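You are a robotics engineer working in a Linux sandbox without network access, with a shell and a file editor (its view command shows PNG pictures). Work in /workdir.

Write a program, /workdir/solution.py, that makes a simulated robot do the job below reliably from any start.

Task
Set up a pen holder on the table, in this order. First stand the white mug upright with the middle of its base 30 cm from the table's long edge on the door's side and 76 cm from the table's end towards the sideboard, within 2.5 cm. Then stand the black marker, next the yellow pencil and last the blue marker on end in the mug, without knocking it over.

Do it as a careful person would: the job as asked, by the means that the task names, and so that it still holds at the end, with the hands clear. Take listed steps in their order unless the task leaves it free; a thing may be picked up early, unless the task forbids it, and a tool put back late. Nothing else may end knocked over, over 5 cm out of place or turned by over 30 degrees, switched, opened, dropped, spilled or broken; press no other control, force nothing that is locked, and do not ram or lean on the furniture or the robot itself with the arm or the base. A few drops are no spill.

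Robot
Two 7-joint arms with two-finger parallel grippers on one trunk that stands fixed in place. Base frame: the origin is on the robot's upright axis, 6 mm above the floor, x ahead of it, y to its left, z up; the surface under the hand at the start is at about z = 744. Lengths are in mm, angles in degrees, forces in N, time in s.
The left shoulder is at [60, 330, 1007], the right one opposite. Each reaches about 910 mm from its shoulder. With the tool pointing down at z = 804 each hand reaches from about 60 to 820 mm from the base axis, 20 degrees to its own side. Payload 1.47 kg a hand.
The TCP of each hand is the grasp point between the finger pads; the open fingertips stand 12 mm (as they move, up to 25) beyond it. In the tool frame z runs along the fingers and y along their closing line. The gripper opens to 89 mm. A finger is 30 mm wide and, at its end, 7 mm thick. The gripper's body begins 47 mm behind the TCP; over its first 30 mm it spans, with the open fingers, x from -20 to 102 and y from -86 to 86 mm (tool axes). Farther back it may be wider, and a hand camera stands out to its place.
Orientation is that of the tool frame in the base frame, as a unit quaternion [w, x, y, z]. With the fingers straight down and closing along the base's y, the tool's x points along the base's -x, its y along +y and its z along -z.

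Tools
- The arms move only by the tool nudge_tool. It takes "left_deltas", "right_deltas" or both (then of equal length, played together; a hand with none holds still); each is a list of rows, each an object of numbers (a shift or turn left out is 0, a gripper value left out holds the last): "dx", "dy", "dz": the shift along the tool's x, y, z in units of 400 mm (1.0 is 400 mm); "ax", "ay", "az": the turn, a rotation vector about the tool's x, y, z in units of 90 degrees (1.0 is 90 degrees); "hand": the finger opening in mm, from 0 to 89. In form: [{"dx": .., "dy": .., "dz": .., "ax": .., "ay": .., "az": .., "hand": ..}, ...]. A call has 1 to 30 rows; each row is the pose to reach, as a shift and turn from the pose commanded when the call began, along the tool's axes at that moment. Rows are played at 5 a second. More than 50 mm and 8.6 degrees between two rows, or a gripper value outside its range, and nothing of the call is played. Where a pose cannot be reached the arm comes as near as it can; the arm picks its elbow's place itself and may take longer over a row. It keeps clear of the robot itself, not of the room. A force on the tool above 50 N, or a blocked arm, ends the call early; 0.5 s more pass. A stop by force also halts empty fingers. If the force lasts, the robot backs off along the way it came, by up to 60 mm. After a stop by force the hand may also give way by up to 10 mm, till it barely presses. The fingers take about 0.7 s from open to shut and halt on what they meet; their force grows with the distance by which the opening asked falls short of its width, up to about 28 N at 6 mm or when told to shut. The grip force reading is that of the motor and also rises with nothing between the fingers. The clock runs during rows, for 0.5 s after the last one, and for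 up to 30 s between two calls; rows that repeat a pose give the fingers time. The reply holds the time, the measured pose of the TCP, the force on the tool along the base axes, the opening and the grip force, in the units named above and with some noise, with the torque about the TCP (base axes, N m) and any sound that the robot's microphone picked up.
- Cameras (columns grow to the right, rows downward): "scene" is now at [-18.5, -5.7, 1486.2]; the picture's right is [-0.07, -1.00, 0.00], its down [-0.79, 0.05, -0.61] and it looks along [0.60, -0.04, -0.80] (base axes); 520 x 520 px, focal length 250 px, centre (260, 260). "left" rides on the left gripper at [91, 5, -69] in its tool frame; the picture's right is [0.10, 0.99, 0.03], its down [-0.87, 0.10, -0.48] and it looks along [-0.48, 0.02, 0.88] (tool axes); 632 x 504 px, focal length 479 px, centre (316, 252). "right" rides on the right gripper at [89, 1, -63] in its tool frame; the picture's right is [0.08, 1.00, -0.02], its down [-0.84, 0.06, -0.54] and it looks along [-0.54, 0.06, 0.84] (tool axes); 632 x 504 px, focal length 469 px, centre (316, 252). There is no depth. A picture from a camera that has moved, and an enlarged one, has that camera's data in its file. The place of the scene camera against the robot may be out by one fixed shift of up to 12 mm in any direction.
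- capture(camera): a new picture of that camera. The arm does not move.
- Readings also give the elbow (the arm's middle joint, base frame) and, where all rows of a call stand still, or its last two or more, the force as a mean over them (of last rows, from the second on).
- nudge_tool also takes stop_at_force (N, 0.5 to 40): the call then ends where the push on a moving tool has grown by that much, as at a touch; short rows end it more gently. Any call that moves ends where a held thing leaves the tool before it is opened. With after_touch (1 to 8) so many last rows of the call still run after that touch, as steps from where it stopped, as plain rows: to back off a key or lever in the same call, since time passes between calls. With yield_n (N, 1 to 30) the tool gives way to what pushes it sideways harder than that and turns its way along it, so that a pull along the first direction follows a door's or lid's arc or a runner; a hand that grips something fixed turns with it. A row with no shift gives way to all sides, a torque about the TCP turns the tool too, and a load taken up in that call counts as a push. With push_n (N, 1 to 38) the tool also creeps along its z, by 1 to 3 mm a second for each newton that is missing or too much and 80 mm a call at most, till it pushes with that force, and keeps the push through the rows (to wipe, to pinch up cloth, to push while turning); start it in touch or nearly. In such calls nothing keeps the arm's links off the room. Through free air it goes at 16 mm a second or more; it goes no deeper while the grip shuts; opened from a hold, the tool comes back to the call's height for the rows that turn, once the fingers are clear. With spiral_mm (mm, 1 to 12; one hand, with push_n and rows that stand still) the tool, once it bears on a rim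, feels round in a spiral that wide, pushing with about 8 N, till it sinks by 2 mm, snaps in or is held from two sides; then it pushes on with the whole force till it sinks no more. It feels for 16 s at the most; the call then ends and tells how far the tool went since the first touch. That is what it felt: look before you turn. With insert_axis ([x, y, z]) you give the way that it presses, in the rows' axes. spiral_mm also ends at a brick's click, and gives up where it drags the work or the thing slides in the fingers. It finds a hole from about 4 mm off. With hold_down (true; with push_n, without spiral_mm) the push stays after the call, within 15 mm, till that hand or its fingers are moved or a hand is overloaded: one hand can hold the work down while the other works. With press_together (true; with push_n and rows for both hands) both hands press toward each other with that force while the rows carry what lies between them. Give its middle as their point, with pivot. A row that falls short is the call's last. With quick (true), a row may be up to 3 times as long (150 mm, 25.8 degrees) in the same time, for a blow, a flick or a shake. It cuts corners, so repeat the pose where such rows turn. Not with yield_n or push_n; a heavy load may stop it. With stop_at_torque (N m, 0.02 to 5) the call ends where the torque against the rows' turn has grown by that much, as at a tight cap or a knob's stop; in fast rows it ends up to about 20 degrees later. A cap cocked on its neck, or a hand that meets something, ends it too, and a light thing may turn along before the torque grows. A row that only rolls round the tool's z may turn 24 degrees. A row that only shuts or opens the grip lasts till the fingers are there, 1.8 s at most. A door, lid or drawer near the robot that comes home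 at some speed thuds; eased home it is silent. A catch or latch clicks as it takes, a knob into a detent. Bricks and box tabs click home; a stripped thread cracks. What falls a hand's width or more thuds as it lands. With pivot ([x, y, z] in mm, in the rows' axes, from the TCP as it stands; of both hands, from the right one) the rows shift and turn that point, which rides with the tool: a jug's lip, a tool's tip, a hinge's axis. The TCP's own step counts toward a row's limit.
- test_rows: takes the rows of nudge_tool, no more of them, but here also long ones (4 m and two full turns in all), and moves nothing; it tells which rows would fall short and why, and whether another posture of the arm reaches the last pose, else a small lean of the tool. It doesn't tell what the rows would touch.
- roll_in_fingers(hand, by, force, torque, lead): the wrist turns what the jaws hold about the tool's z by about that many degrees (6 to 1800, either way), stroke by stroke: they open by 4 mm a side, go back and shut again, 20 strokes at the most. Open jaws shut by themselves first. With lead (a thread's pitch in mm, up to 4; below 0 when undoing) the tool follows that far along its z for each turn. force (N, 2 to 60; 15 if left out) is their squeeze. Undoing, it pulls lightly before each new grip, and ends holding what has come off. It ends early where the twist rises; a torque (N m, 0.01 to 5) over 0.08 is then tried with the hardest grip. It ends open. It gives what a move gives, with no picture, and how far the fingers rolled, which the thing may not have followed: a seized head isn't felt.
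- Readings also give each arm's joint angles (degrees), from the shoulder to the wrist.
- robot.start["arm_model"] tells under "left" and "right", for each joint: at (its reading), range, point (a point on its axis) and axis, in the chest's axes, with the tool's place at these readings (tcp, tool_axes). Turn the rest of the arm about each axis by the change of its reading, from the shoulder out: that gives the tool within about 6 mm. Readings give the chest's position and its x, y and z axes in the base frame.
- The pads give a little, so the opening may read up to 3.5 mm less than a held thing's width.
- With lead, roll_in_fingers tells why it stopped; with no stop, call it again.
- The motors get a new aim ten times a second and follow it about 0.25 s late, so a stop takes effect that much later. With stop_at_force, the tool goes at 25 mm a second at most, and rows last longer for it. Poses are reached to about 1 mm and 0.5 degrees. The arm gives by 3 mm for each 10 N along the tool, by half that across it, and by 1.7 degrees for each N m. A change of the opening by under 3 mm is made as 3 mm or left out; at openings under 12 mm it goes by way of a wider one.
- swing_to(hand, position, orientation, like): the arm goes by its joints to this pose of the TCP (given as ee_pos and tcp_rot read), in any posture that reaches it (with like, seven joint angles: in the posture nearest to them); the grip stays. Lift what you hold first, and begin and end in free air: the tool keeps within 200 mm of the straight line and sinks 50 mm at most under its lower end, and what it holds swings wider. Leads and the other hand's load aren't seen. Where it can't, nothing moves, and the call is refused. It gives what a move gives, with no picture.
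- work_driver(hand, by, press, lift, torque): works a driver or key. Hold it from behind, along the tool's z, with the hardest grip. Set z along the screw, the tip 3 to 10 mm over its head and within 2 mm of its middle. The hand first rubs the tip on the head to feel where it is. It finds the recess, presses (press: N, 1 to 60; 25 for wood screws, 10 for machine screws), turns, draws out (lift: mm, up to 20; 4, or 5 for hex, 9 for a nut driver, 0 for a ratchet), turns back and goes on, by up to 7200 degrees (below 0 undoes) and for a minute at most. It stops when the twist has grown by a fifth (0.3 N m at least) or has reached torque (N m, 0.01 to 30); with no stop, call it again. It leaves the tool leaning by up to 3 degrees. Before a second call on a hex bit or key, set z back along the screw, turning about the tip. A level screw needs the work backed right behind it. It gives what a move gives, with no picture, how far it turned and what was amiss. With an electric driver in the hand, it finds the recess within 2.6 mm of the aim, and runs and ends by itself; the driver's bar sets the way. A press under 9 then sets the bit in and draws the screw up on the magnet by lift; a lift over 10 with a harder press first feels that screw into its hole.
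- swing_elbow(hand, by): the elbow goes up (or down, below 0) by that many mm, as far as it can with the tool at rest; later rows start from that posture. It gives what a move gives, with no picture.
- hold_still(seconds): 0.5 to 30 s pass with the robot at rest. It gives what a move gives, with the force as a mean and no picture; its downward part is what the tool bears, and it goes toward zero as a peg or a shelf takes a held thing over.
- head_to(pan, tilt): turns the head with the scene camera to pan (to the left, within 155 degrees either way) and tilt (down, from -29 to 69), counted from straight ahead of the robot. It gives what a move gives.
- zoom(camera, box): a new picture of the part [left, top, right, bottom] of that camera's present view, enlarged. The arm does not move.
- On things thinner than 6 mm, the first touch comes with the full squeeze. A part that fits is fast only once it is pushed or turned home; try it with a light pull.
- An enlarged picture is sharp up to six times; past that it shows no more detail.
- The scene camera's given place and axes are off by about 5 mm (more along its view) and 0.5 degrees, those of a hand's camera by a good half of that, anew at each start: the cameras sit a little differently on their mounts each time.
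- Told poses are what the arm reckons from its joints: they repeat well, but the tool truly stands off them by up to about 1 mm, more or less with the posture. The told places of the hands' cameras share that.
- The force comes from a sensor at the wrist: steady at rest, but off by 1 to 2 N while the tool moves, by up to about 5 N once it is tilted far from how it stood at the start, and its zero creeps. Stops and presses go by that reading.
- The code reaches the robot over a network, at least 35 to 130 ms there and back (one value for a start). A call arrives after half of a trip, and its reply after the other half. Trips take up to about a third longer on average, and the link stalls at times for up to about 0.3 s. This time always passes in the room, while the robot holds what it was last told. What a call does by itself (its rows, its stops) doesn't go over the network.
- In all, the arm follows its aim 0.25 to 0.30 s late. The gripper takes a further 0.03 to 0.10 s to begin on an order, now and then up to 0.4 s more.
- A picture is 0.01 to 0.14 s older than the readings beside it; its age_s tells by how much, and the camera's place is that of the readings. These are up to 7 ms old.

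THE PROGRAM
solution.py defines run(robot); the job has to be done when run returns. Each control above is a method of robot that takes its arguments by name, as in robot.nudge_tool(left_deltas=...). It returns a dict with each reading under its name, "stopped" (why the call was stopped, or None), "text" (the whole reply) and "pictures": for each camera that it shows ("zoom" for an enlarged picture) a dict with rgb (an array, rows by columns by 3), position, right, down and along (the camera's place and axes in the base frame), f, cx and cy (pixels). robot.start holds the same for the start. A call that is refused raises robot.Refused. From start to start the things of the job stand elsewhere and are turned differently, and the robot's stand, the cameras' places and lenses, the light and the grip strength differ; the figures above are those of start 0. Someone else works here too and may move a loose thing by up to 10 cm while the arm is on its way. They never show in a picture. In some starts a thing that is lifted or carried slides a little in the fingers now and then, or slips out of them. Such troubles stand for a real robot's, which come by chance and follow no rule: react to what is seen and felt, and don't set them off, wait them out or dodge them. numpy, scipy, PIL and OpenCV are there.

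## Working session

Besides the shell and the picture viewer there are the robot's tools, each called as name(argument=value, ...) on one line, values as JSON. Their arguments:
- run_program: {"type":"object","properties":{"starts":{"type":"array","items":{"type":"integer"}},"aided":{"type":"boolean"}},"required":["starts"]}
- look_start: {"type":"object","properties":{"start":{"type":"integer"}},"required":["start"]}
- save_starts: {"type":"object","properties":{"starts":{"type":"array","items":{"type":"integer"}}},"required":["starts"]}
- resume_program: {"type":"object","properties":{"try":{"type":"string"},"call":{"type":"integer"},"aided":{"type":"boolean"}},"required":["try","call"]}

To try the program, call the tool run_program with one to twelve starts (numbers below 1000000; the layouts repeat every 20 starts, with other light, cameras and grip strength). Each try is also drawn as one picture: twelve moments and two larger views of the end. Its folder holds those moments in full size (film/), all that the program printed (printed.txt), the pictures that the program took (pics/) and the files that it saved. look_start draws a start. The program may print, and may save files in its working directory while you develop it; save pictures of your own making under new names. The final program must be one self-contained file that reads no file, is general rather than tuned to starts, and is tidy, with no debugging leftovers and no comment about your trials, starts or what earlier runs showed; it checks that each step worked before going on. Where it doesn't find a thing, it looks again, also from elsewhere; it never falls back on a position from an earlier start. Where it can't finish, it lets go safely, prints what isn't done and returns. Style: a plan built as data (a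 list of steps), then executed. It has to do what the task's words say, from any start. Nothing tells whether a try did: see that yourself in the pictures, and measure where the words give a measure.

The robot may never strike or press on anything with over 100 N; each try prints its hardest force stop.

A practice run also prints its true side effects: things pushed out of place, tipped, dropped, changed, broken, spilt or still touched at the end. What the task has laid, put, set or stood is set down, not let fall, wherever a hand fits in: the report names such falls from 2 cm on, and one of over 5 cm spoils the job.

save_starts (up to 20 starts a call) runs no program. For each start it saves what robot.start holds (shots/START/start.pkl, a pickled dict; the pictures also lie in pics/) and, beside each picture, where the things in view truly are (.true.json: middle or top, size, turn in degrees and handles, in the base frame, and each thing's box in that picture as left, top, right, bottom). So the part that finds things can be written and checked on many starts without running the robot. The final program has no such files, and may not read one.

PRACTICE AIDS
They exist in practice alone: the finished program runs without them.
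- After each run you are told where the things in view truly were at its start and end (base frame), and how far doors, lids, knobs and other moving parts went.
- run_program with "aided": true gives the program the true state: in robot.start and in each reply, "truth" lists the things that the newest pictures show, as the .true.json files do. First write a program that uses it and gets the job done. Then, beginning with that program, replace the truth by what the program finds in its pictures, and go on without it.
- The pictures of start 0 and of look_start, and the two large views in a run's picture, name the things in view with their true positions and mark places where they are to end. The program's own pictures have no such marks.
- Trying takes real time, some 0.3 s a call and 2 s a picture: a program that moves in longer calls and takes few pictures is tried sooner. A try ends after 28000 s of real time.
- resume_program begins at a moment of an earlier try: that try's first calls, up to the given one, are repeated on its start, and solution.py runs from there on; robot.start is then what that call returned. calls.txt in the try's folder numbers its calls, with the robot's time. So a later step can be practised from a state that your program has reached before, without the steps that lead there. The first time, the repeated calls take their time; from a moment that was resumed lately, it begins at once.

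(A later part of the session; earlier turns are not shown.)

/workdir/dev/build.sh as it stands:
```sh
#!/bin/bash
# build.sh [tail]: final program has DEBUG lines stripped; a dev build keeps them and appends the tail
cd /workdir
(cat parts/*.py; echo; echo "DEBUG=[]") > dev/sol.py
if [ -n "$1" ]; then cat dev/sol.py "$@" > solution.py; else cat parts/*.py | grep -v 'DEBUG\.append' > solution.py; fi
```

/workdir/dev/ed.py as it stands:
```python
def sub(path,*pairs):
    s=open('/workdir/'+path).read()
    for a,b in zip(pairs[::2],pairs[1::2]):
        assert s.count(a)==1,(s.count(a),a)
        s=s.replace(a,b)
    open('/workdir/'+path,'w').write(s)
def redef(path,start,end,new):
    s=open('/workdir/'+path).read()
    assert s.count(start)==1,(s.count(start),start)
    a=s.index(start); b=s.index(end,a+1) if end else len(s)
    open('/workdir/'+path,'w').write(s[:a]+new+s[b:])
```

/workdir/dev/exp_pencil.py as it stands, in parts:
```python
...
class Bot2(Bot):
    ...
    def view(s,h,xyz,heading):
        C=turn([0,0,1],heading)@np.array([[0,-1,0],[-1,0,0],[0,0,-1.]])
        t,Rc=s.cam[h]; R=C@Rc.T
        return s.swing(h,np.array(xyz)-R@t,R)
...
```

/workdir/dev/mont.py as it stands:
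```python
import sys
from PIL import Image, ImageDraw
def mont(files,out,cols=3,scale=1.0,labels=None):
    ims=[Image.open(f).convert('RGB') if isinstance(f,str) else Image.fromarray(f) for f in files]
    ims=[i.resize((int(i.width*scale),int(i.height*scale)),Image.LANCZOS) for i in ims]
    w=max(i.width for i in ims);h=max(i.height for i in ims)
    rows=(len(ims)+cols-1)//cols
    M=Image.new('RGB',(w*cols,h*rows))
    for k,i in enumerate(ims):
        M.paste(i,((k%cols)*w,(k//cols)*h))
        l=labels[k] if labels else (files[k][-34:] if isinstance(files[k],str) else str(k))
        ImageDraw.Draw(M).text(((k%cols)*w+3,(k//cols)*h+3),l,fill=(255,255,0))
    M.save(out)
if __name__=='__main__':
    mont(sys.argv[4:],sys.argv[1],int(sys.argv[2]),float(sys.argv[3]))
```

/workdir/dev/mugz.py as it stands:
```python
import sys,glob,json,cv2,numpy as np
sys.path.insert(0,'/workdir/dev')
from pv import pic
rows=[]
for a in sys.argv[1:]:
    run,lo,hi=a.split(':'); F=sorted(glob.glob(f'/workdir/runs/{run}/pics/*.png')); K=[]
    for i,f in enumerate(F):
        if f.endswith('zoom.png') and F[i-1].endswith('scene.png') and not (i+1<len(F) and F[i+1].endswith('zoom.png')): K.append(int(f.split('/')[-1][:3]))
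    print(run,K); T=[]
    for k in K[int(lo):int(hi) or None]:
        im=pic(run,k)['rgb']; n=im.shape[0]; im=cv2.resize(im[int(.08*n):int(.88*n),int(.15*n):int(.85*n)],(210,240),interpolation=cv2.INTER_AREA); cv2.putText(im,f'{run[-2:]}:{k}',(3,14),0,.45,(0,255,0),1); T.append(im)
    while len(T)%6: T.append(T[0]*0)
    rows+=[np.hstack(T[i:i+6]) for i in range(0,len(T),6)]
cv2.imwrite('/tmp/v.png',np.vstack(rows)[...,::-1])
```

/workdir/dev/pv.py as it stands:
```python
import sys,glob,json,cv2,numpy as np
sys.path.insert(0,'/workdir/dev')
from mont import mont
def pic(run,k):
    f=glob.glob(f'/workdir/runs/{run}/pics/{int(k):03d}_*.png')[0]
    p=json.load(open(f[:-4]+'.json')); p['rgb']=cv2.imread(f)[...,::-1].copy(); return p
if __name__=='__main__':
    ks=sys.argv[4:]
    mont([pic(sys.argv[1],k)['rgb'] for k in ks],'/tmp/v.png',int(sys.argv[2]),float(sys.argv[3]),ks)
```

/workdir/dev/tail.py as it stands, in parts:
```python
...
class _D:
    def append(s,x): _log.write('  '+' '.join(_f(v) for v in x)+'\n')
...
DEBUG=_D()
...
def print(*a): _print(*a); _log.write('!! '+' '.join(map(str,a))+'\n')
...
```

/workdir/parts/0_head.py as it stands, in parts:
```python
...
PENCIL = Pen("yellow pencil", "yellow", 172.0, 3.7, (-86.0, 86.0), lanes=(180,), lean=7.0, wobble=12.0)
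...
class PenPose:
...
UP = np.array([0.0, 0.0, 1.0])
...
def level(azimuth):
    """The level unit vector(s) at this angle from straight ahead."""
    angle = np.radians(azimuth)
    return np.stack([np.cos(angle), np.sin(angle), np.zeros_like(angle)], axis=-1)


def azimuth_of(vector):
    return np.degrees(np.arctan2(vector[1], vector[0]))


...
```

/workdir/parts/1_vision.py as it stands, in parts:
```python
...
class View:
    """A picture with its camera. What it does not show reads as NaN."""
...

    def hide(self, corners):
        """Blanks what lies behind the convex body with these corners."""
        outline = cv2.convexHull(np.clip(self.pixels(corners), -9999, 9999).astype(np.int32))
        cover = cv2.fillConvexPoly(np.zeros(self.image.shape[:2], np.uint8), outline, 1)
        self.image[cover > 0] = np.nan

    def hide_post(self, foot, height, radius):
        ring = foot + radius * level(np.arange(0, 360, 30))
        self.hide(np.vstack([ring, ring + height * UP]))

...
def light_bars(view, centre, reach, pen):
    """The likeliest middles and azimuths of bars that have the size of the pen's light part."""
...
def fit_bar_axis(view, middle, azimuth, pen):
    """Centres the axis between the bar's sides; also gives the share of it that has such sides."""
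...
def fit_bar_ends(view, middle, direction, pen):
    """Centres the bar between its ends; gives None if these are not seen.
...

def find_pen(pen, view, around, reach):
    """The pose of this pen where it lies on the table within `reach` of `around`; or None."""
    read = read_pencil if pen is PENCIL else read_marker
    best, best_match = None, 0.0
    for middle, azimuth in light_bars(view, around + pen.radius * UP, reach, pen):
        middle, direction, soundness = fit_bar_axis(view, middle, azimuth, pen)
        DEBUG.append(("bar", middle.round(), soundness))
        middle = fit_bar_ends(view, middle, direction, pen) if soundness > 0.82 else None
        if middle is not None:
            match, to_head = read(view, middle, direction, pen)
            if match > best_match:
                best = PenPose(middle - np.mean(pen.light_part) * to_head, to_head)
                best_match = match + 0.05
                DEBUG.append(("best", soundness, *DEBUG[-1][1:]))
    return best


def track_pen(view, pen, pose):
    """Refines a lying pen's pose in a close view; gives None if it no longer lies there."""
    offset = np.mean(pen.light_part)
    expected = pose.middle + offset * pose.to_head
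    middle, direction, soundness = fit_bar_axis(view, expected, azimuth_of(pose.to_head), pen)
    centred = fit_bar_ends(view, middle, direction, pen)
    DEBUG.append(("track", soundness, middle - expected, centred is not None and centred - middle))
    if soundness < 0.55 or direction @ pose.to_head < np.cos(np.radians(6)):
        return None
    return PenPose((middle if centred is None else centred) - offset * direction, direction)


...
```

run_program(starts=[60,61,62,63,64,65,66,67,68,69], aided=false)

```text
start 60: the program ran to its end; ended at 378 s after 232 calls; force stops 0; side effects: none; picture: runs/025_start60/film.png
truly, at the start (base frame, mm): enamel mug middle [486.0, -273.0, 784.0], turned -11.0 degrees; table top top [807.0, -67.0, 744.0], turned -92.0 degrees; marker pen middle [429.0, 256.0, 753.0], turned -33.0 degrees; pencil middle [486.0, -23.0, 748.0], turned 0.0 degrees; marker pen middle [363.0, -284.0, 753.0], turned -100.0 degrees; lighter gas slide middle [646.0, -390.0, 767.0], slid to 0.1 (shut 0.0, open 12.0); lighter trigger middle [628.0, -396.0, 754.0], slid to -0.0 (shut 0.0, open 8.0); long gas lighter middle [628.0, -416.0, 755.0], turned -93.0 degrees; ruler middle [413.0, -566.0, 746.0], turned -72.0 degrees; dial middle [719.0, -227.0, 792.0], turned to 0.0 degrees (shut 0.0, open 355.0); kitchen timer middle [719.0, -227.0, 762.0], turned -69.0 degrees
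truly, at the end (base frame, mm): enamel mug middle [660.0, -62.0, 784.0], turned -15.0 degrees; table top top [807.0, -67.0, 744.0], turned -92.0 degrees; marker pen middle [674.0, -59.0, 816.0], turned 1.0 degrees; pencil middle [610.0, -57.0, 834.0], turned 1.0 degrees; marker pen middle [632.0, -83.0, 816.0], turned -123.0 degrees; ruler middle [413.0, -566.0, 746.0], turned -72.0 degrees; lid middle [625.0, -770.0, 954.0], turned -55.0 degrees; water bottle middle [625.0, -770.0, 851.0], turned -55.0 degrees
truly, parts that move: lighter gas slide slides from 0 (shut) to 12 (open) mm: 0.1 at the start, 0.1 to 0.1 on the way, 0.1 at the end; lighter trigger slides from 0 (shut) to 8 (open) mm: -0 at the start, -0 to -0 on the way, -0 at the end; dial turns from 0 (shut) to 355 (open) degrees: 0 at the start, 0 to 0 on the way, 0 at the end; red strip turns from 0 (shut) to -41 (open) degrees: -0.2 at the start, -0.2 to 0.1 on the way, -0.2 at the end; red strip turns from 0 (shut) to -41 (open) degrees: -0.2 at the start, -0.2 to -0.2 on the way, -0.2 at the end; red strip turns from 0 (shut) to -41 (open) degrees: -0.2 at the start, -0.2 to -0.2 on the way, -0.2 at the end; B-marked fuel tab turns from 0 (shut) to 100 (open) degrees: 0 at the start, 0 to 0 on the way, 0 at the end; red strip turns from 0 (shut) to -41 (open) degrees: -0.3 at the start, -0.3 to -0.3 on the way, -0.3 at the end
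Setback: the mug is no longer where it was seen.
The pen holder is set up.

start 61: the program ran to its end; ended at 374 s after 238 calls; force stops 0; side effects: none; picture: runs/025_start61/film.png
truly, at the start (base frame, mm): enamel mug middle [584.0, -281.0, 787.0], turned 8.0 degrees; table top top [857.0, -148.0, 747.0], turned -97.0 degrees; marker pen middle [477.0, 144.0, 756.0], turned 83.0 degrees; pencil middle [621.0, 145.0, 751.0], turned 25.0 degrees; marker pen middle [556.0, -24.0, 756.0], turned 171.0 degrees; long gas lighter middle [614.0, -513.0, 758.0], turned -97.0 degrees; lighter gas slide middle [633.0, -489.0, 770.0], slid to 0.1 (shut 0.0, open 12.0); dial middle [729.0, -281.0, 795.0], turned to 0.0 degrees (shut 0.0, open 355.0); lighter trigger middle [615.0, -493.0, 757.0], slid to -0.0 (shut 0.0, open 8.0); kitchen timer middle [729.0, -281.0, 764.0], turned -111.0 degrees; ruler middle [465.0, -604.0, 748.0], turned -97.0 degrees
truly, at the end (base frame, mm): enamel mug middle [710.0, -121.0, 787.0], turned 4.0 degrees; table top top [857.0, -148.0, 747.0], turned -97.0 degrees; marker pen middle [718.0, -106.0, 819.0], turned 40.0 degrees; pencil middle [659.0, -123.0, 837.0], turned -176.0 degrees; marker pen middle [680.0, -145.0, 818.0], turned -118.0 degrees; ruler middle [465.0, -604.0, 748.0], turned -97.0 degrees; lid middle [655.0, -828.0, 957.0], turned -87.0 degrees
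truly, parts that move: lighter gas slide slides from 0 (shut) to 12 (open) mm: 0.1 at the start, 0.1 to 0.1 on the way, 0.1 at the end; dial turns from 0 (shut) to 355 (open) degrees: 0 at the start, 0 to 0 on the way, 0 at the end; lighter trigger slides from 0 (shut) to 8 (open) mm: -0 at the start, -0 to -0 on the way, -0 at the end; red strip turns from 0 (shut) to -41 (open) degrees: 1.1 at the start, 1.1 to 1.1 on the way, 1.1 at the end; red strip turns from 0 (shut) to -41 (open) degrees: 0.7 at the start, 0.7 to 0.7 on the way, 0.7 at the end; red strip turns from 0 (shut) to -41 (open) degrees: 1.1 at the start, 1.1 to 1.1 on the way, 1.1 at the end; red strip turns from 0 (shut) to -41 (open) degrees: 0.3 at the start, 0.3 to 0.3 on the way, 0.3 at the end; red strip turns from 0 (shut) to -41 (open) degrees: 0.5 at the start, 0.5 to 0.5 on the way, 0.5 at the end
Setback: the black marker is not to be seen under the hand.
The pen holder is set up.

start 62: the program ran to its end; ended at 330 s after 214 calls; force stops 0; side effects: none; picture: runs/025_start62/film.png
truly, at the start (base frame, mm): enamel mug middle [632.0, -215.0, 793.0], turned 9.0 degrees; table top top [885.0, 16.0, 754.0], turned -87.0 degrees; marker pen middle [525.0, 35.0, 763.0], turned 118.0 degrees; pencil middle [793.0, 251.0, 757.0], turned -175.0 degrees; marker pen middle [486.0, -173.0, 763.0], turned -36.0 degrees; dial middle [756.0, -183.0, 801.0], turned to 0.0 degrees (shut 0.0, open 355.0); kitchen timer middle [756.0, -183.0, 771.0], turned -55.0 degrees; lighter trigger middle [699.0, -369.0, 763.0], slid to -0.0 (shut 0.0, open 8.0)
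truly, at the end (base frame, mm): enamel mug middle [735.0, 5.0, 793.0], turned 8.0 degrees; table top top [885.0, 16.0, 754.0], turned -87.0 degrees; marker pen middle [742.0, 20.0, 825.0], turned 51.0 degrees; pencil middle [685.0, 2.0, 843.0], turned -179.0 degrees; marker pen middle [707.0, -22.0, 825.0], turned -122.0 degrees; ruler middle [565.0, -541.0, 755.0], turned -90.0 degrees
truly, parts that move: dial turns from 0 (shut) to 355 (open) degrees: 0 at the start, 0 to 0 on the way, 0 at the end; lighter trigger slides from 0 (shut) to 8 (open) mm: -0 at the start, -0 to -0 on the way, -0 at the end; lighter gas slide slides from 0 (shut) to 12 (open) mm: 0.1 at the start, 0.1 to 0.1 on the way, 0.1 at the end; B-marked fuel tab turns from 0 (shut) to 100 (open) degrees: 0 at the start, 0 to 0 on the way, 0 at the end; red strip turns from 0 (shut) to -41 (open) degrees: -0.2 at the start, -0.2 to -0.2 on the way, -0.2 at the end; red strip turns from 0 (shut) to -41 (open) degrees: 0.2 at the start, 0.2 to 0.2 on the way, 0.2 at the end; red strip turns from 0 (shut) to -41 (open) degrees: -0.2 at the start, -0.2 to -0.2 on the way, -0.2 at the end; red strip turns from 0 (shut) to -41 (open) degrees: 0.2 at the start, 0.2 to 0.2 on the way, 0.2 at the end
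The pen holder is set up.

start 63: the program ran to its end; ended at 438 s after 284 calls; force stops 0; side effects: none; picture: runs/025_start63/film.png
truly, at the start (base frame, mm): enamel mug middle [415.0, -98.0, 796.0], turned -8.0 degrees; table top top [814.0, -24.0, 756.0], turned -92.0 degrees; marker pen middle [615.0, 155.0, 766.0], turned 1.0 degrees; pencil middle [479.0, 220.0, 760.0], turned 166.0 degrees; marker pen middle [516.0, 40.0, 766.0], turned -45.0 degrees
truly, at the end (base frame, mm): enamel mug middle [665.0, -21.0, 796.0], turned -8.0 degrees; marker pen middle [676.0, -19.0, 828.0], turned 178.0 degrees; pencil middle [615.0, -19.0, 846.0], turned 179.0 degrees; marker pen middle [635.0, 6.0, 828.0], turned 112.0 degrees; ruler middle [464.0, -514.0, 758.0], turned -92.0 degrees; lid middle [673.0, -721.0, 966.0], turned -82.0 degrees; safety goggles middle [648.0, 638.0, 796.0], turned -75.0 degrees
truly, parts that move: lighter trigger slides from 0 (shut) to 8 (open) mm: -0 at the start, -0 to -0 on the way, -0 at the end; lighter gas slide slides from 0 (shut) to 12 (open) mm: 0.1 at the start, 0.1 to 0.1 on the way, 0.1 at the end; kitchen scale tare button slides from 0 (shut) to 2 (open) mm: -0 at the start, -0 to -0 on the way, -0 at the end; dial turns from 0 (shut) to 355 (open) degrees: 0 at the start, 0 to 0 on the way, 0 at the end; red strip turns from 0 (shut) to -41 (open) degrees: -0.2 at the start, -0.2 to -0.2 on the way, -0.2 at the end; red strip turns from 0 (shut) to -41 (open) degrees: -0.2 at the start, -0.2 to -0.2 on the way, -0.2 at the end; red strip turns from 0 (shut) to -41 (open) degrees: -0.2 at the start, -0.2 to -0.2 on the way, -0.2 at the end; red strip turns from 0 (shut) to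 -41 (open) degrees: -0.2 at the start, -0.2 to -0.2 on the way, -0.2 at the end
Setback: the blue marker is not to be seen under the hand.
Setback: the blue marker did not come down on the mug's floor.
The pen holder is set up.

start 64: the program ran to its end; ended at 354 s after 207 calls; force stops 0; side effects: none; picture: runs/025_start64/film.png
truly, at the start (base frame, mm): enamel mug middle [478.0, -205.0, 787.0], turned 21.0 degrees; table top top [865.0, 128.0, 747.0], turned -84.0 degrees; marker pen middle [486.0, 461.0, 756.0], turned 21.0 degrees; pencil middle [613.0, 440.0, 751.0], turned -77.0 degrees; marker pen middle [505.0, 105.0, 756.0], turned -5.0 degrees; long gas lighter middle [699.0, -250.0, 758.0], turned -77.0 degrees; lighter gas slide middle [709.0, -221.0, 770.0], slid to 0.1 (shut 0.0, open 12.0); lighter trigger middle [693.0, -230.0, 757.0], slid to -0.0 (shut 0.0, open 8.0); dial middle [808.0, -47.0, 795.0], turned to 0.0 degrees (shut 0.0, open 355.0)
truly, at the end (base frame, mm): enamel mug middle [713.0, 115.0, 787.0], turned 24.0 degrees; marker pen middle [729.0, 108.0, 819.0], turned -180.0 degrees; pencil middle [664.0, 113.0, 837.0], turned 152.0 degrees; marker pen middle [685.0, 84.0, 819.0], turned 60.0 degrees; safety goggles middle [631.0, 721.0, 785.0], turned -55.0 degrees
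truly, parts that move: lighter gas slide slides from 0 (shut) to 12 (open) mm: 0.1 at the start, 0.1 to 0.1 on the way, 0.1 at the end; lighter trigger slides from 0 (shut) to 8 (open) mm: -0 at the start, -0 to -0 on the way, -0 at the end; dial turns from 0 (shut) to 355 (open) degrees: 0 at the start, 0 to 0 on the way, 0 at the end; red strip turns from 0 (shut) to -41 (open) degrees: -0.2 at the start, -0.2 to -0.2 on the way, -0.2 at the end; B-marked fuel tab turns from 0 (shut) to 100 (open) degrees: 0 at the start, 0 to 0 on the way, 0 at the end; red strip turns from 0 (shut) to -41 (open) degrees: -0.2 at the start, -0.2 to -0.2 on the way, -0.2 at the end; red strip turns from 0 (shut) to -41 (open) degrees: 0.2 at the start, 0.2 to 0.2 on the way, 0.2 at the end; red strip turns from 0 (shut) to -41 (open) degrees: -0.2 at the start, -0.2 to -0.2 on the way, -0.2 at the end
The pen holder is set up.

start 65: the program ran to its end; ended at 386 s after 237 calls; force stops 0; side effects: none; picture: runs/025_start65/film.png
truly, at the start (base frame, mm): enamel mug middle [565.0, -303.0, 793.0], turned -10.0 degrees; table top top [846.0, -138.0, 753.0], turned -96.0 degrees; marker pen middle [416.0, -63.0, 762.0], turned 76.0 degrees; pencil middle [598.0, 256.0, 757.0], turned 13.0 degrees; marker pen middle [446.0, -366.0, 762.0], turned -102.0 degrees
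truly, at the end (base frame, mm): enamel mug middle [697.0, -124.0, 793.0], turned -16.0 degrees; table top top [846.0, -138.0, 753.0], turned -96.0 degrees; marker pen middle [707.0, -131.0, 825.0], turned -13.0 degrees; pencil middle [664.0, -134.0, 820.0], turned 50.0 degrees; marker pen middle [673.0, -94.0, 825.0], turned 107.0 degrees; ruler middle [489.0, -560.0, 754.0], turned -123.0 degrees; snuffer cup middle [578.0, -725.0, 801.0], turned -67.0 degrees
truly, parts that move: lighter trigger slides from 0 (shut) to 8 (open) mm: -0 at the start, -0 to -0 on the way, -0 at the end; lighter gas slide slides from 0 (shut) to 12 (open) mm: 0.1 at the start, 0.1 to 0.1 on the way, 0.1 at the end; kitchen scale tare button slides from 0 (shut) to 2 (open) mm: -0 at the start, -0 to -0 on the way, -0 at the end; dial turns from 0 (shut) to 355 (open) degrees: 0 at the start, 0 to 0 on the way, 0 at the end; red strip turns from 0 (shut) to -41 (open) degrees: -0 at the start, -0 to -0 on the way, -0 at the end; red strip turns from 0 (shut) to -41 (open) degrees: 0 at the start, 0 to 0 on the way, 0 at the end; red strip turns from 0 (shut) to -41 (open) degrees: 1.1 at the start, 1.1 to 1.1 on the way, 1.1 at the end; red strip turns from 0 (shut) to -41 (open) degrees: 1.1 at the start, 1.1 to 1.1 on the way, 1.1 at the end
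Setback: the black marker is not to be seen under the hand.
The pen holder is set up.

start 66: the program ran to its end; ended at 355 s after 233 calls; force stops 0; side effects: none; picture: runs/025_start66/film.png
truly, at the start (base frame, mm): enamel mug middle [484.0, -226.0, 795.0], turned 23.0 degrees; table top top [823.0, 68.0, 755.0], turned -86.0 degrees; marker pen middle [554.0, 152.0, 764.0], turned -89.0 degrees; pencil middle [437.0, 79.0, 759.0], turned 146.0 degrees; marker pen middle [598.0, -181.0, 764.0], turned 101.0 degrees
truly, at the end (base frame, mm): enamel mug middle [675.0, 63.0, 795.0], turned 22.0 degrees; marker pen middle [690.0, 56.0, 826.0], turned -177.0 degrees; pencil middle [625.0, 57.0, 844.0], turned 178.0 degrees; marker pen middle [647.0, 83.0, 826.0], turned 116.0 degrees; ruler middle [460.0, -472.0, 756.0], turned -86.0 degrees; safety goggles middle [627.0, 696.0, 790.0], turned -71.0 degrees
truly, parts that move: dial turns from 0 (shut) to 355 (open) degrees: 0 at the start, 0 to 0 on the way, 0 at the end; lighter trigger slides from 0 (shut) to 8 (open) mm: -0 at the start, -0 to -0 on the way, -0 at the end; lighter gas slide slides from 0 (shut) to 12 (open) mm: 0.1 at the start, 0.1 to 0.1 on the way, 0.1 at the end; B-marked fuel tab turns from 0 (shut) to 100 (open) degrees: 0 at the start, 0 to 0 on the way, 0 at the end; red strip turns from 0 (shut) to -41 (open) degrees: -0.2 at the start, -0.2 to -0.2 on the way, -0.2 at the end; red strip turns from 0 (shut) to -41 (open) degrees: 0.2 at the start, 0.2 to 0.2 on the way, 0.2 at the end; red strip turns from 0 (shut) to -41 (open) degrees: -0.2 at the start, -0.2 to -0.2 on the way, -0.2 at the end; red strip turns from 0 (shut) to -41 (open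) degrees: -0.2 at the start, -0.2 to -0.2 on the way, -0.2 at the end
Setback: the mug is no longer where it was seen.
The pen holder is set up.

start 67: the program ran to its end; ended at 1132 s after 856 calls; force stops 0; side effects: none; picture: runs/025_start67/film.png
truly, at the start (base frame, mm): enamel mug middle [448.0, -322.0, 784.0], turned 7.0 degrees; table top top [809.0, -39.0, 744.0], turned -90.0 degrees; marker pen middle [407.0, 240.0, 753.0], turned -12.0 degrees; pencil middle [539.0, 311.0, 747.0], turned -57.0 degrees; marker pen middle [445.0, -75.0, 753.0], turned 19.0 degrees; pliers middle [758.0, 256.0, 751.0], turned 28.0 degrees; sanding block middle [651.0, 409.0, 759.0], turned -50.0 degrees
truly, at the end (base frame, mm): enamel mug middle [661.0, -35.0, 784.0], turned 4.0 degrees; marker pen middle [672.0, -38.0, 815.0], turned 159.0 degrees; pencil middle [611.0, -37.0, 833.0], turned -180.0 degrees; marker pen middle [448.0, -79.0, 811.0], turned -165.0 degrees; ruler middle [475.0, -539.0, 745.0], turned -90.0 degrees; safety goggles middle [622.0, 620.0, 778.0], turned -53.0 degrees; lid middle [690.0, -739.0, 954.0], turned -80.0 degrees
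truly, parts that move: lighter trigger slides from 0 (shut) to 8 (open) mm: -0 at the start, -0 to -0 on the way, -0 at the end; dial turns from 0 (shut) to 355 (open) degrees: 0 at the start, 0 to 0 on the way, 0 at the end; lighter gas slide slides from 0 (shut) to 12 (open) mm: 0.1 at the start, 0.1 to 0.1 on the way, 0.1 at the end; red strip turns from 0 (shut) to -41 (open) degrees: -0.2 at the start, -0.2 to -0.2 on the way, -0.2 at the end; red strip turns from 0 (shut) to -41 (open) degrees: -0.3 at the start, -0.3 to -0.3 on the way, -0.3 at the end; red strip turns from 0 (shut) to -41 (open) degrees: 0.1 at the start, 0.1 to 0.1 on the way, 0.1 at the end; red strip turns from 0 (shut) to -41 (open) degrees: -0.2 at the start, -0.2 to -0.2 on the way, -0.2 at the end; red strip turns from 0 (shut) to -41 (open) degrees: 0.2 at the start, 0.2 to 0.2 on the way, 0.2 at the end
Setback: the mug is no longer where it was seen.
Setback: the blue marker has slipped out of the fingers.
Setback: the blue marker is not to be seen.
Setback: the blue marker is not to be seen.
Setback: the blue marker is not to be seen.
Setback: the blue marker is not to be seen.
Setback: the blue marker is not to be seen.
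Setback: the blue marker is not to be seen.
Setback: the blue marker is not to be seen.
Setback: the blue marker is not to be seen.
Setback: the blue marker is not to be seen.
Setback: the blue marker is not to be seen.
Setback: the blue marker is not to be seen.
Setback: the blue marker is not to be seen.
Setback: the blue marker is not to be seen.
Not done: stand the blue marker in the mug

start 68: the program ran to its end; ended at 336 s after 223 calls; force stops 0; side effects: none; picture: runs/025_start68/film.png
truly, at the start (base frame, mm): enamel mug middle [537.0, -170.0, 798.0], turned 22.0 degrees; table top top [827.0, 131.0, 758.0], turned -83.0 degrees; marker pen middle [609.0, 228.0, 767.0], turned 18.0 degrees; pencil middle [451.0, 486.0, 762.0], turned 167.0 degrees; marker pen middle [514.0, 40.0, 767.0], turned 98.0 degrees; dial middle [717.0, -67.0, 806.0], turned to 0.0 degrees (shut 0.0, open 355.0)
truly, at the end (base frame, mm): enamel mug middle [682.0, 121.0, 798.0], turned 23.0 degrees; marker pen middle [698.0, 115.0, 830.0], turned -173.0 degrees; pencil middle [633.0, 116.0, 848.0], turned -177.0 degrees; marker pen middle [655.0, 140.0, 830.0], turned 118.0 degrees; safety goggles middle [573.0, 768.0, 797.0], turned -102.0 degrees; sanding block middle [604.0, 549.0, 773.0], turned -85.0 degrees
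truly, parts that move: dial turns from 0 (shut) to 355 (open) degrees: 0 at the start, 0 to 0 on the way, 0 at the end; lighter gas slide slides from 0 (shut) to 12 (open) mm: 0.1 at the start, 0.1 to 0.1 on the way, 0.1 at the end; lighter trigger slides from 0 (shut) to 8 (open) mm: -0 at the start, -0 to -0 on the way, -0 at the end; red strip turns from 0 (shut) to -41 (open) degrees: 0.7 at the start, 0.7 to 0.7 on the way, 0.7 at the end; red strip turns from 0 (shut) to -41 (open) degrees: 0.3 at the start, 0.3 to 0.3 on the way, 0.3 at the end; red strip turns from 0 (shut) to -41 (open) degrees: 0.5 at the start, 0.5 to 0.5 on the way, 0.5 at the end; red strip turns from 0 (shut) to -41 (open) degrees: 0 at the start, 0 to 0 on the way, 0 at the end; red strip turns from 0 (shut) to -41 (open) degrees: 0 at the start, 0 to 0 on the way, 0 at the end
Setback: the black marker is not to be seen under the hand.
The pen holder is set up.

start 69: the program ran to its end; ended at 344 s after 215 calls; force stops 0; side effects: none; picture: runs/025_start69/film.png
truly, at the start (base frame, mm): enamel mug middle [575.0, -255.0, 786.0], turned 8.0 degrees; table top top [869.0, -4.0, 746.0], turned -91.0 degrees; marker pen middle [546.0, 0.0, 756.0], turned 75.0 degrees; pencil middle [500.0, 237.0, 750.0], turned -104.0 degrees; marker pen middle [460.0, -182.0, 756.0], turned 119.0 degrees
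truly, at the end (base frame, mm): enamel mug middle [721.0, 1.0, 786.0], turned 2.0 degrees; marker pen middle [729.0, 13.0, 817.0], turned 58.0 degrees; pencil middle [670.0, 0.0, 836.0], turned 180.0 degrees; marker pen middle [693.0, -24.0, 818.0], turned -123.0 degrees; ruler middle [562.0, -496.0, 748.0], turned -100.0 degrees; lid middle [701.0, -715.0, 956.0], turned -100.0 degrees
truly, parts that move: lighter trigger slides from 0 (shut) to 8 (open) mm: -0 at the start, -0 to -0 on the way, -0 at the end; lighter gas slide slides from 0 (shut) to 12 (open) mm: 0.1 at the start, 0.1 to 0.1 on the way, 0.1 at the end; dial turns from 0 (shut) to 355 (open) degrees: 0 at the start, 0 to 0 on the way, 0 at the end; red strip turns from 0 (shut) to -41 (open) degrees: -0.2 at the start, -0.2 to 0.2 on the way, -0.2 at the end; red strip turns from 0 (shut) to -41 (open) degrees: -0.2 at the start, -0.2 to -0.2 on the way, -0.2 at the end; red strip turns from 0 (shut) to -41 (open) degrees: -0.2 at the start, -0.2 to -0.2 on the way, -0.2 at the end; B-marked fuel tab turns from 0 (shut) to 100 (open) degrees: 0 at the start, 0 to 0 on the way, 0 at the end; red strip turns from 0 (shut) to -41 (open) degrees: 0.2 at the start, 0.2 to 0.2 on the way, 0.2 at the end
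The pen holder is set up.
```

```bash
cd /workdir; md5sum solution.py; cp solution.py dev/good_025.py; ls runs/025_start67/pics | grep png | sed -n 78,130p | sed 's/.png//' | tr '\n' ' '; echo; sed -n 186,215p runs/025_start67/calls.txt | tr '\n' ';'
```

```text
4c4863edbe96c66e51f34cd5cb6eda87  solution.py
251_zoom 252_scene 253_zoom 254_zoom 255_zoom 258_right 263_left 265_left 270_right 272_right 275_right 281_left 283_left 289_right 291_right 294_right 297_scene 298_zoom 299_scene 300_zoom 301_zoom 302_zoom 303_scene 304_zoom 305_zoom 306_zoom 309_right 314_left 316_left 320_right 323_right 326_right 332_left 334_left 340_right 342_right 345_right 348_scene 349_zoom 350_scene 351_zoom 352_zoom 353_zoom 354_scene 355_zoom 356_zoom 357_zoom 360_right 365_left 367_left 371_right 373_right 377_right 
186 296.1 s capture;187 296.2 s zoom;188 296.3 s zoom;189 296.3 s zoom;190 301.5 s swing_to;191 303.0 s swing_to;192 303.1 s capture;193 304.9 s swing_to;194 307.6 s swing_to;195 310.0 s nudge_tool;196 311.9 s swing_to;197 314.4 s swing_to;198 316.0 s swing_to;199 316.1 s capture;200 320.5 s nudge_tool;201 320.6 s capture;202 322.0 s nudge_tool;203 325.1 s nudge_tool;204 326.7 s nudge_tool;205 328.3 s nudge_tool;206 333.5 s swing_to;207 335.4 s swing_to;208 337.0 s swing_to;209 338.8 s nudge_tool;210 338.9 s capture;211 340.9 s swing_to;212 343.1 s swing_to;213 344.7 s swing_to;214 344.8 s capture;215 344.8 s zoom;
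```

```bash
cd /workdir && ls runs/025_start67/pics | grep png | sed -n 66,78p | sed 's/.png//' | tr '\n' ' '; python - <<'E'
import sys; sys.path.insert(0,'dev')
from pv import pic
import cv2,numpy as np,glob
from sol import View
K=[int(f.split('/')[-1][:3]) for f in sorted(glob.glob('runs/025_start67/pics/2[23]*t.png'))]
T=[]
for k in K[-3:-1]+[253,258,263,270]:
    im=pic('025_start67',k)['rgb']; h,w=im.shape[:2]
    im=cv2.resize(im[:,(w-h)//2:(w+h)//2],(420,420),interpolation=cv2.INTER_AREA); cv2.putText(im,str(k),(3,14),0,.5,(0,255,0)); T.append(im)
cv2.imwrite('/tmp/v.png',np.vstack([np.hstack(T[:3]),np.hstack(T[3:])])[...,::-1])
E
```

```text
217_zoom 218_zoom 219_zoom 222_right 230_left 232_left 242_left 246_scene 247_zoom 248_scene 249_zoom 250_zoom 251_zoom 
```

View /tmp/v.png

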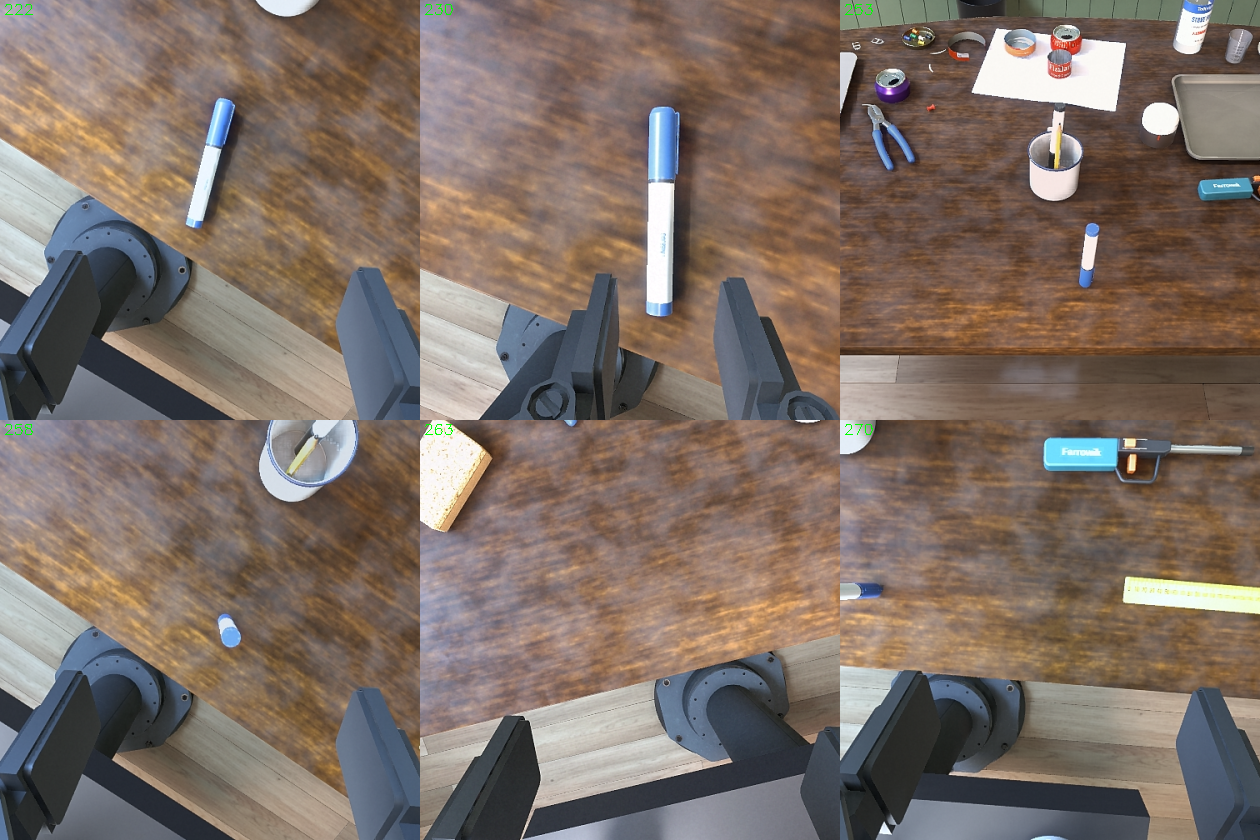

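```bash
cd /workdir && python dev/mugz.py 025_start63:-6:0 025_start65:-6:0; tail -92 runs/025_start63/calls.txt | head -32 | tr '\n' ';'
```

```text
025_start63 [63, 96, 126, 132, 145, 175, 180, 192, 221, 251, 269, 298, 303, 316]
025_start65 [65, 100, 130, 161, 166, 180, 204, 209, 223, 249, 254, 266]
193 295.8 s zoom;194 295.9 s zoom;195 300.2 s swing_to;196 301.6 s swing_to;197 301.7 s capture;198 303.6 s swing_to;199 305.3 s swing_to;200 306.9 s nudge_tool;201 308.7 s swing_to;202 310.2 s swing_to;203 312.6 s swing_to;204 312.7 s capture;205 317.0 s nudge_tool;206 317.1 s capture;207 318.7 s nudge_tool;208 321.7 s nudge_tool;209 323.1 s nudge_tool;210 324.6 s nudge_tool;211 327.2 s swing_to;212 330.6 s swing_to;213 332.5 s swing_to;214 334.3 s swing_to;215 336.2 s swing_to;216 337.1 s swing_to;217 337.1 s capture;218 337.2 s zoom;219 338.8 s nudge_tool;220 341.0 s nudge_tool;221 342.9 s nudge_tool;222 344.9 s swing_to;223 346.8 s swing_to;224 348.4 s swing_to;
```

View /tmp/v.png

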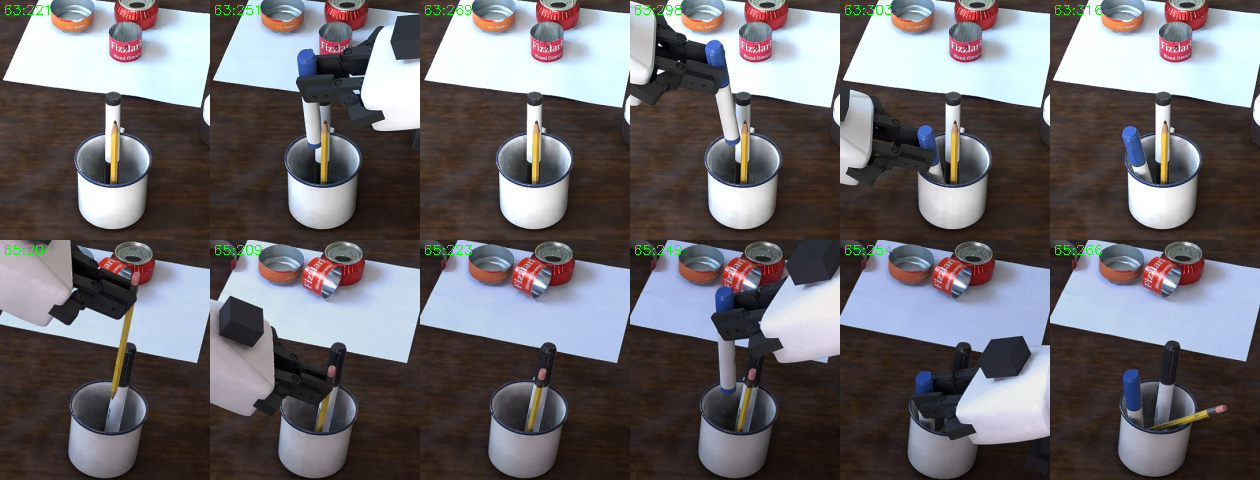

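```bash
cd /workdir && python - <<'E'
import sys; sys.path.insert(0,'dev')
from ed import sub
s=open('parts/1_vision.py').read()
a=s.index('def find_pen(pen, view, around, reach):'); b=s.index('def track_pen(')
s=s[:a]+'''def find_pen(pen, view, around, reach, on_end=False):
    """The pose of this pen where it lies, or stands `on_end`, within `reach` of `around`; or None."""
    read = read_pencil if pen is PENCIL else read_marker
    centre = around + (pen.length / 2 if on_end else pen.radius) * UP
    best, best_match = None, 0.0
    for middle, azimuth in light_bars(view, centre, reach, pen):
        middle, direction, soundness = fit_bar_axis(view, middle, azimuth, pen)
        DEBUG.append(("bar", middle.round(), soundness))
        likely = soundness > 0.82
        if on_end:
            # It looks like a bar that points away from the camera, and may be foreshortened.
            likely = soundness > 0.4 and abs(direction @ level(azimuth_of(middle - view.position))) > 0.995
            direction = UP
        middle = fit_bar_ends(view, middle, direction, pen) if likely else None
        if middle is not None:
            match, to_head = read(view, middle, direction, pen)
            if match > best_match:
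                offset = np.mean(pen.light_part) * to_head
                best = PenPose(view.along_ray(middle, (centre + offset)[2]) - offset, to_head)
                best_match = match + 0.05
                DEBUG.append(("best", soundness, *DEBUG[-1][1:]))
    return best


'''+s[b:]
open('parts/1_vision.py','w').write(s)
sub('parts/1_vision.py','''    def hide(self, corners):''','''    def along_ray(self, point, z):
        """The point at height `z` that shows in the same pixel."""
        ray = point - self.position
        return self.position + ray * (z - self.position[2]) / ray[2]

    def hide(self, corners):''')
E
dev/build.sh dev/tail.py
cat > dev/t29.py <<'E'
import sys,glob; sys.path.insert(0,'/workdir/dev')
import numpy as np, sol as S
from pv import pic
np.set_printoptions(precision=2,suppress=True)
def show(tag):
    print(tag,' | '.join(' '.join(f'{v:.2f}' if isinstance(v,(float,np.floating)) else str(v) for v in d) for d in S.DEBUG if d[0] in('ends','cap','best'))[:200]); S.DEBUG.clear()
for k in (249,251,253,300):
    v=S.View(pic('025_start67',k)); v.hide_post(np.array([645,-36,744.]),180,60)
    for pen in S.PENS:
        p=S.find_pen(pen,v,np.array([575,-39-370*(k==251),744.]),300,True); show(f'{k} {pen.colour} {p}')
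E
python dev/t29.py
```

```text
249 black None ends 0.59 0.60 81.50 | cap 0.27 2.48 0.87 0.75 | ends 0.18 0.59 77.00 | cap 0.14 2.55 0.91 0.76 | ends 0.09 0.42 76.00
249 yellow None 
249 blue PenPose(middle=array([443.7 , -80.36, 811.5 ]), to_head=array([-0., -0., -1.])) ends 0.59 0.60 81.50 | cap 0.27 2.48 0.87 0.75 | best 0.97 0.27 2.48 0.87 0.75 | ends 0.18 0.59 77.00 | cap 0.14 2.55 0.91 0.76 | ends 0.09 0.42 76.00
251 black None ends 0.58 0.59 82.00 | cap 0.26 2.42 0.86 0.70 | ends 0.59 0.59 79.00 | cap 0.16 2.48 0.88 0.71
251 yellow None 
251 blue PenPose(middle=array([443.75, -80.37, 811.5 ]), to_head=array([-0., -0., -1.])) ends 0.58 0.59 82.00 | cap 0.26 2.42 0.86 0.70 | best 0.97 0.26 2.42 0.86 0.70 | ends 0.59 0.59 79.00 | cap 0.16 2.48 0.88 0.71
253 black None ends 0.59 0.59 81.50 | cap 0.27 2.49 0.88 0.75 | ends 0.18 0.60 77.00 | cap 0.15 2.55 0.91 0.76
253 yellow None 
253 blue PenPose(middle=array([443.71, -80.29, 811.5 ]), to_head=array([-0., -0., -1.])) ends 0.59 0.59 81.50 | cap 0.27 2.49 0.88 0.75 | best 0.97 0.27 2.49 0.88 0.75 | ends 0.18 0.60 77.00 | cap 0.15 2.55 0.91 0.76
300 black None ends 0.59 0.59 81.50 | cap 0.28 2.49 0.88 0.75 | ends 0.18 0.60 77.00 | cap 0.15 2.56 0.91 0.76
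300 yellow None 
300 blue PenPose(middle=array([443.7 , -80.32, 811.5 ]), to_head=array([-0., -0., -1.])) ends 0.59 0.59 81.50 | cap 0.28 2.49 0.88 0.75 | best 0.97 0.28 2.49 0.88 0.75 | ends 0.18 0.60 77.00 | cap 0.15 2.56 0.91 0.76
```

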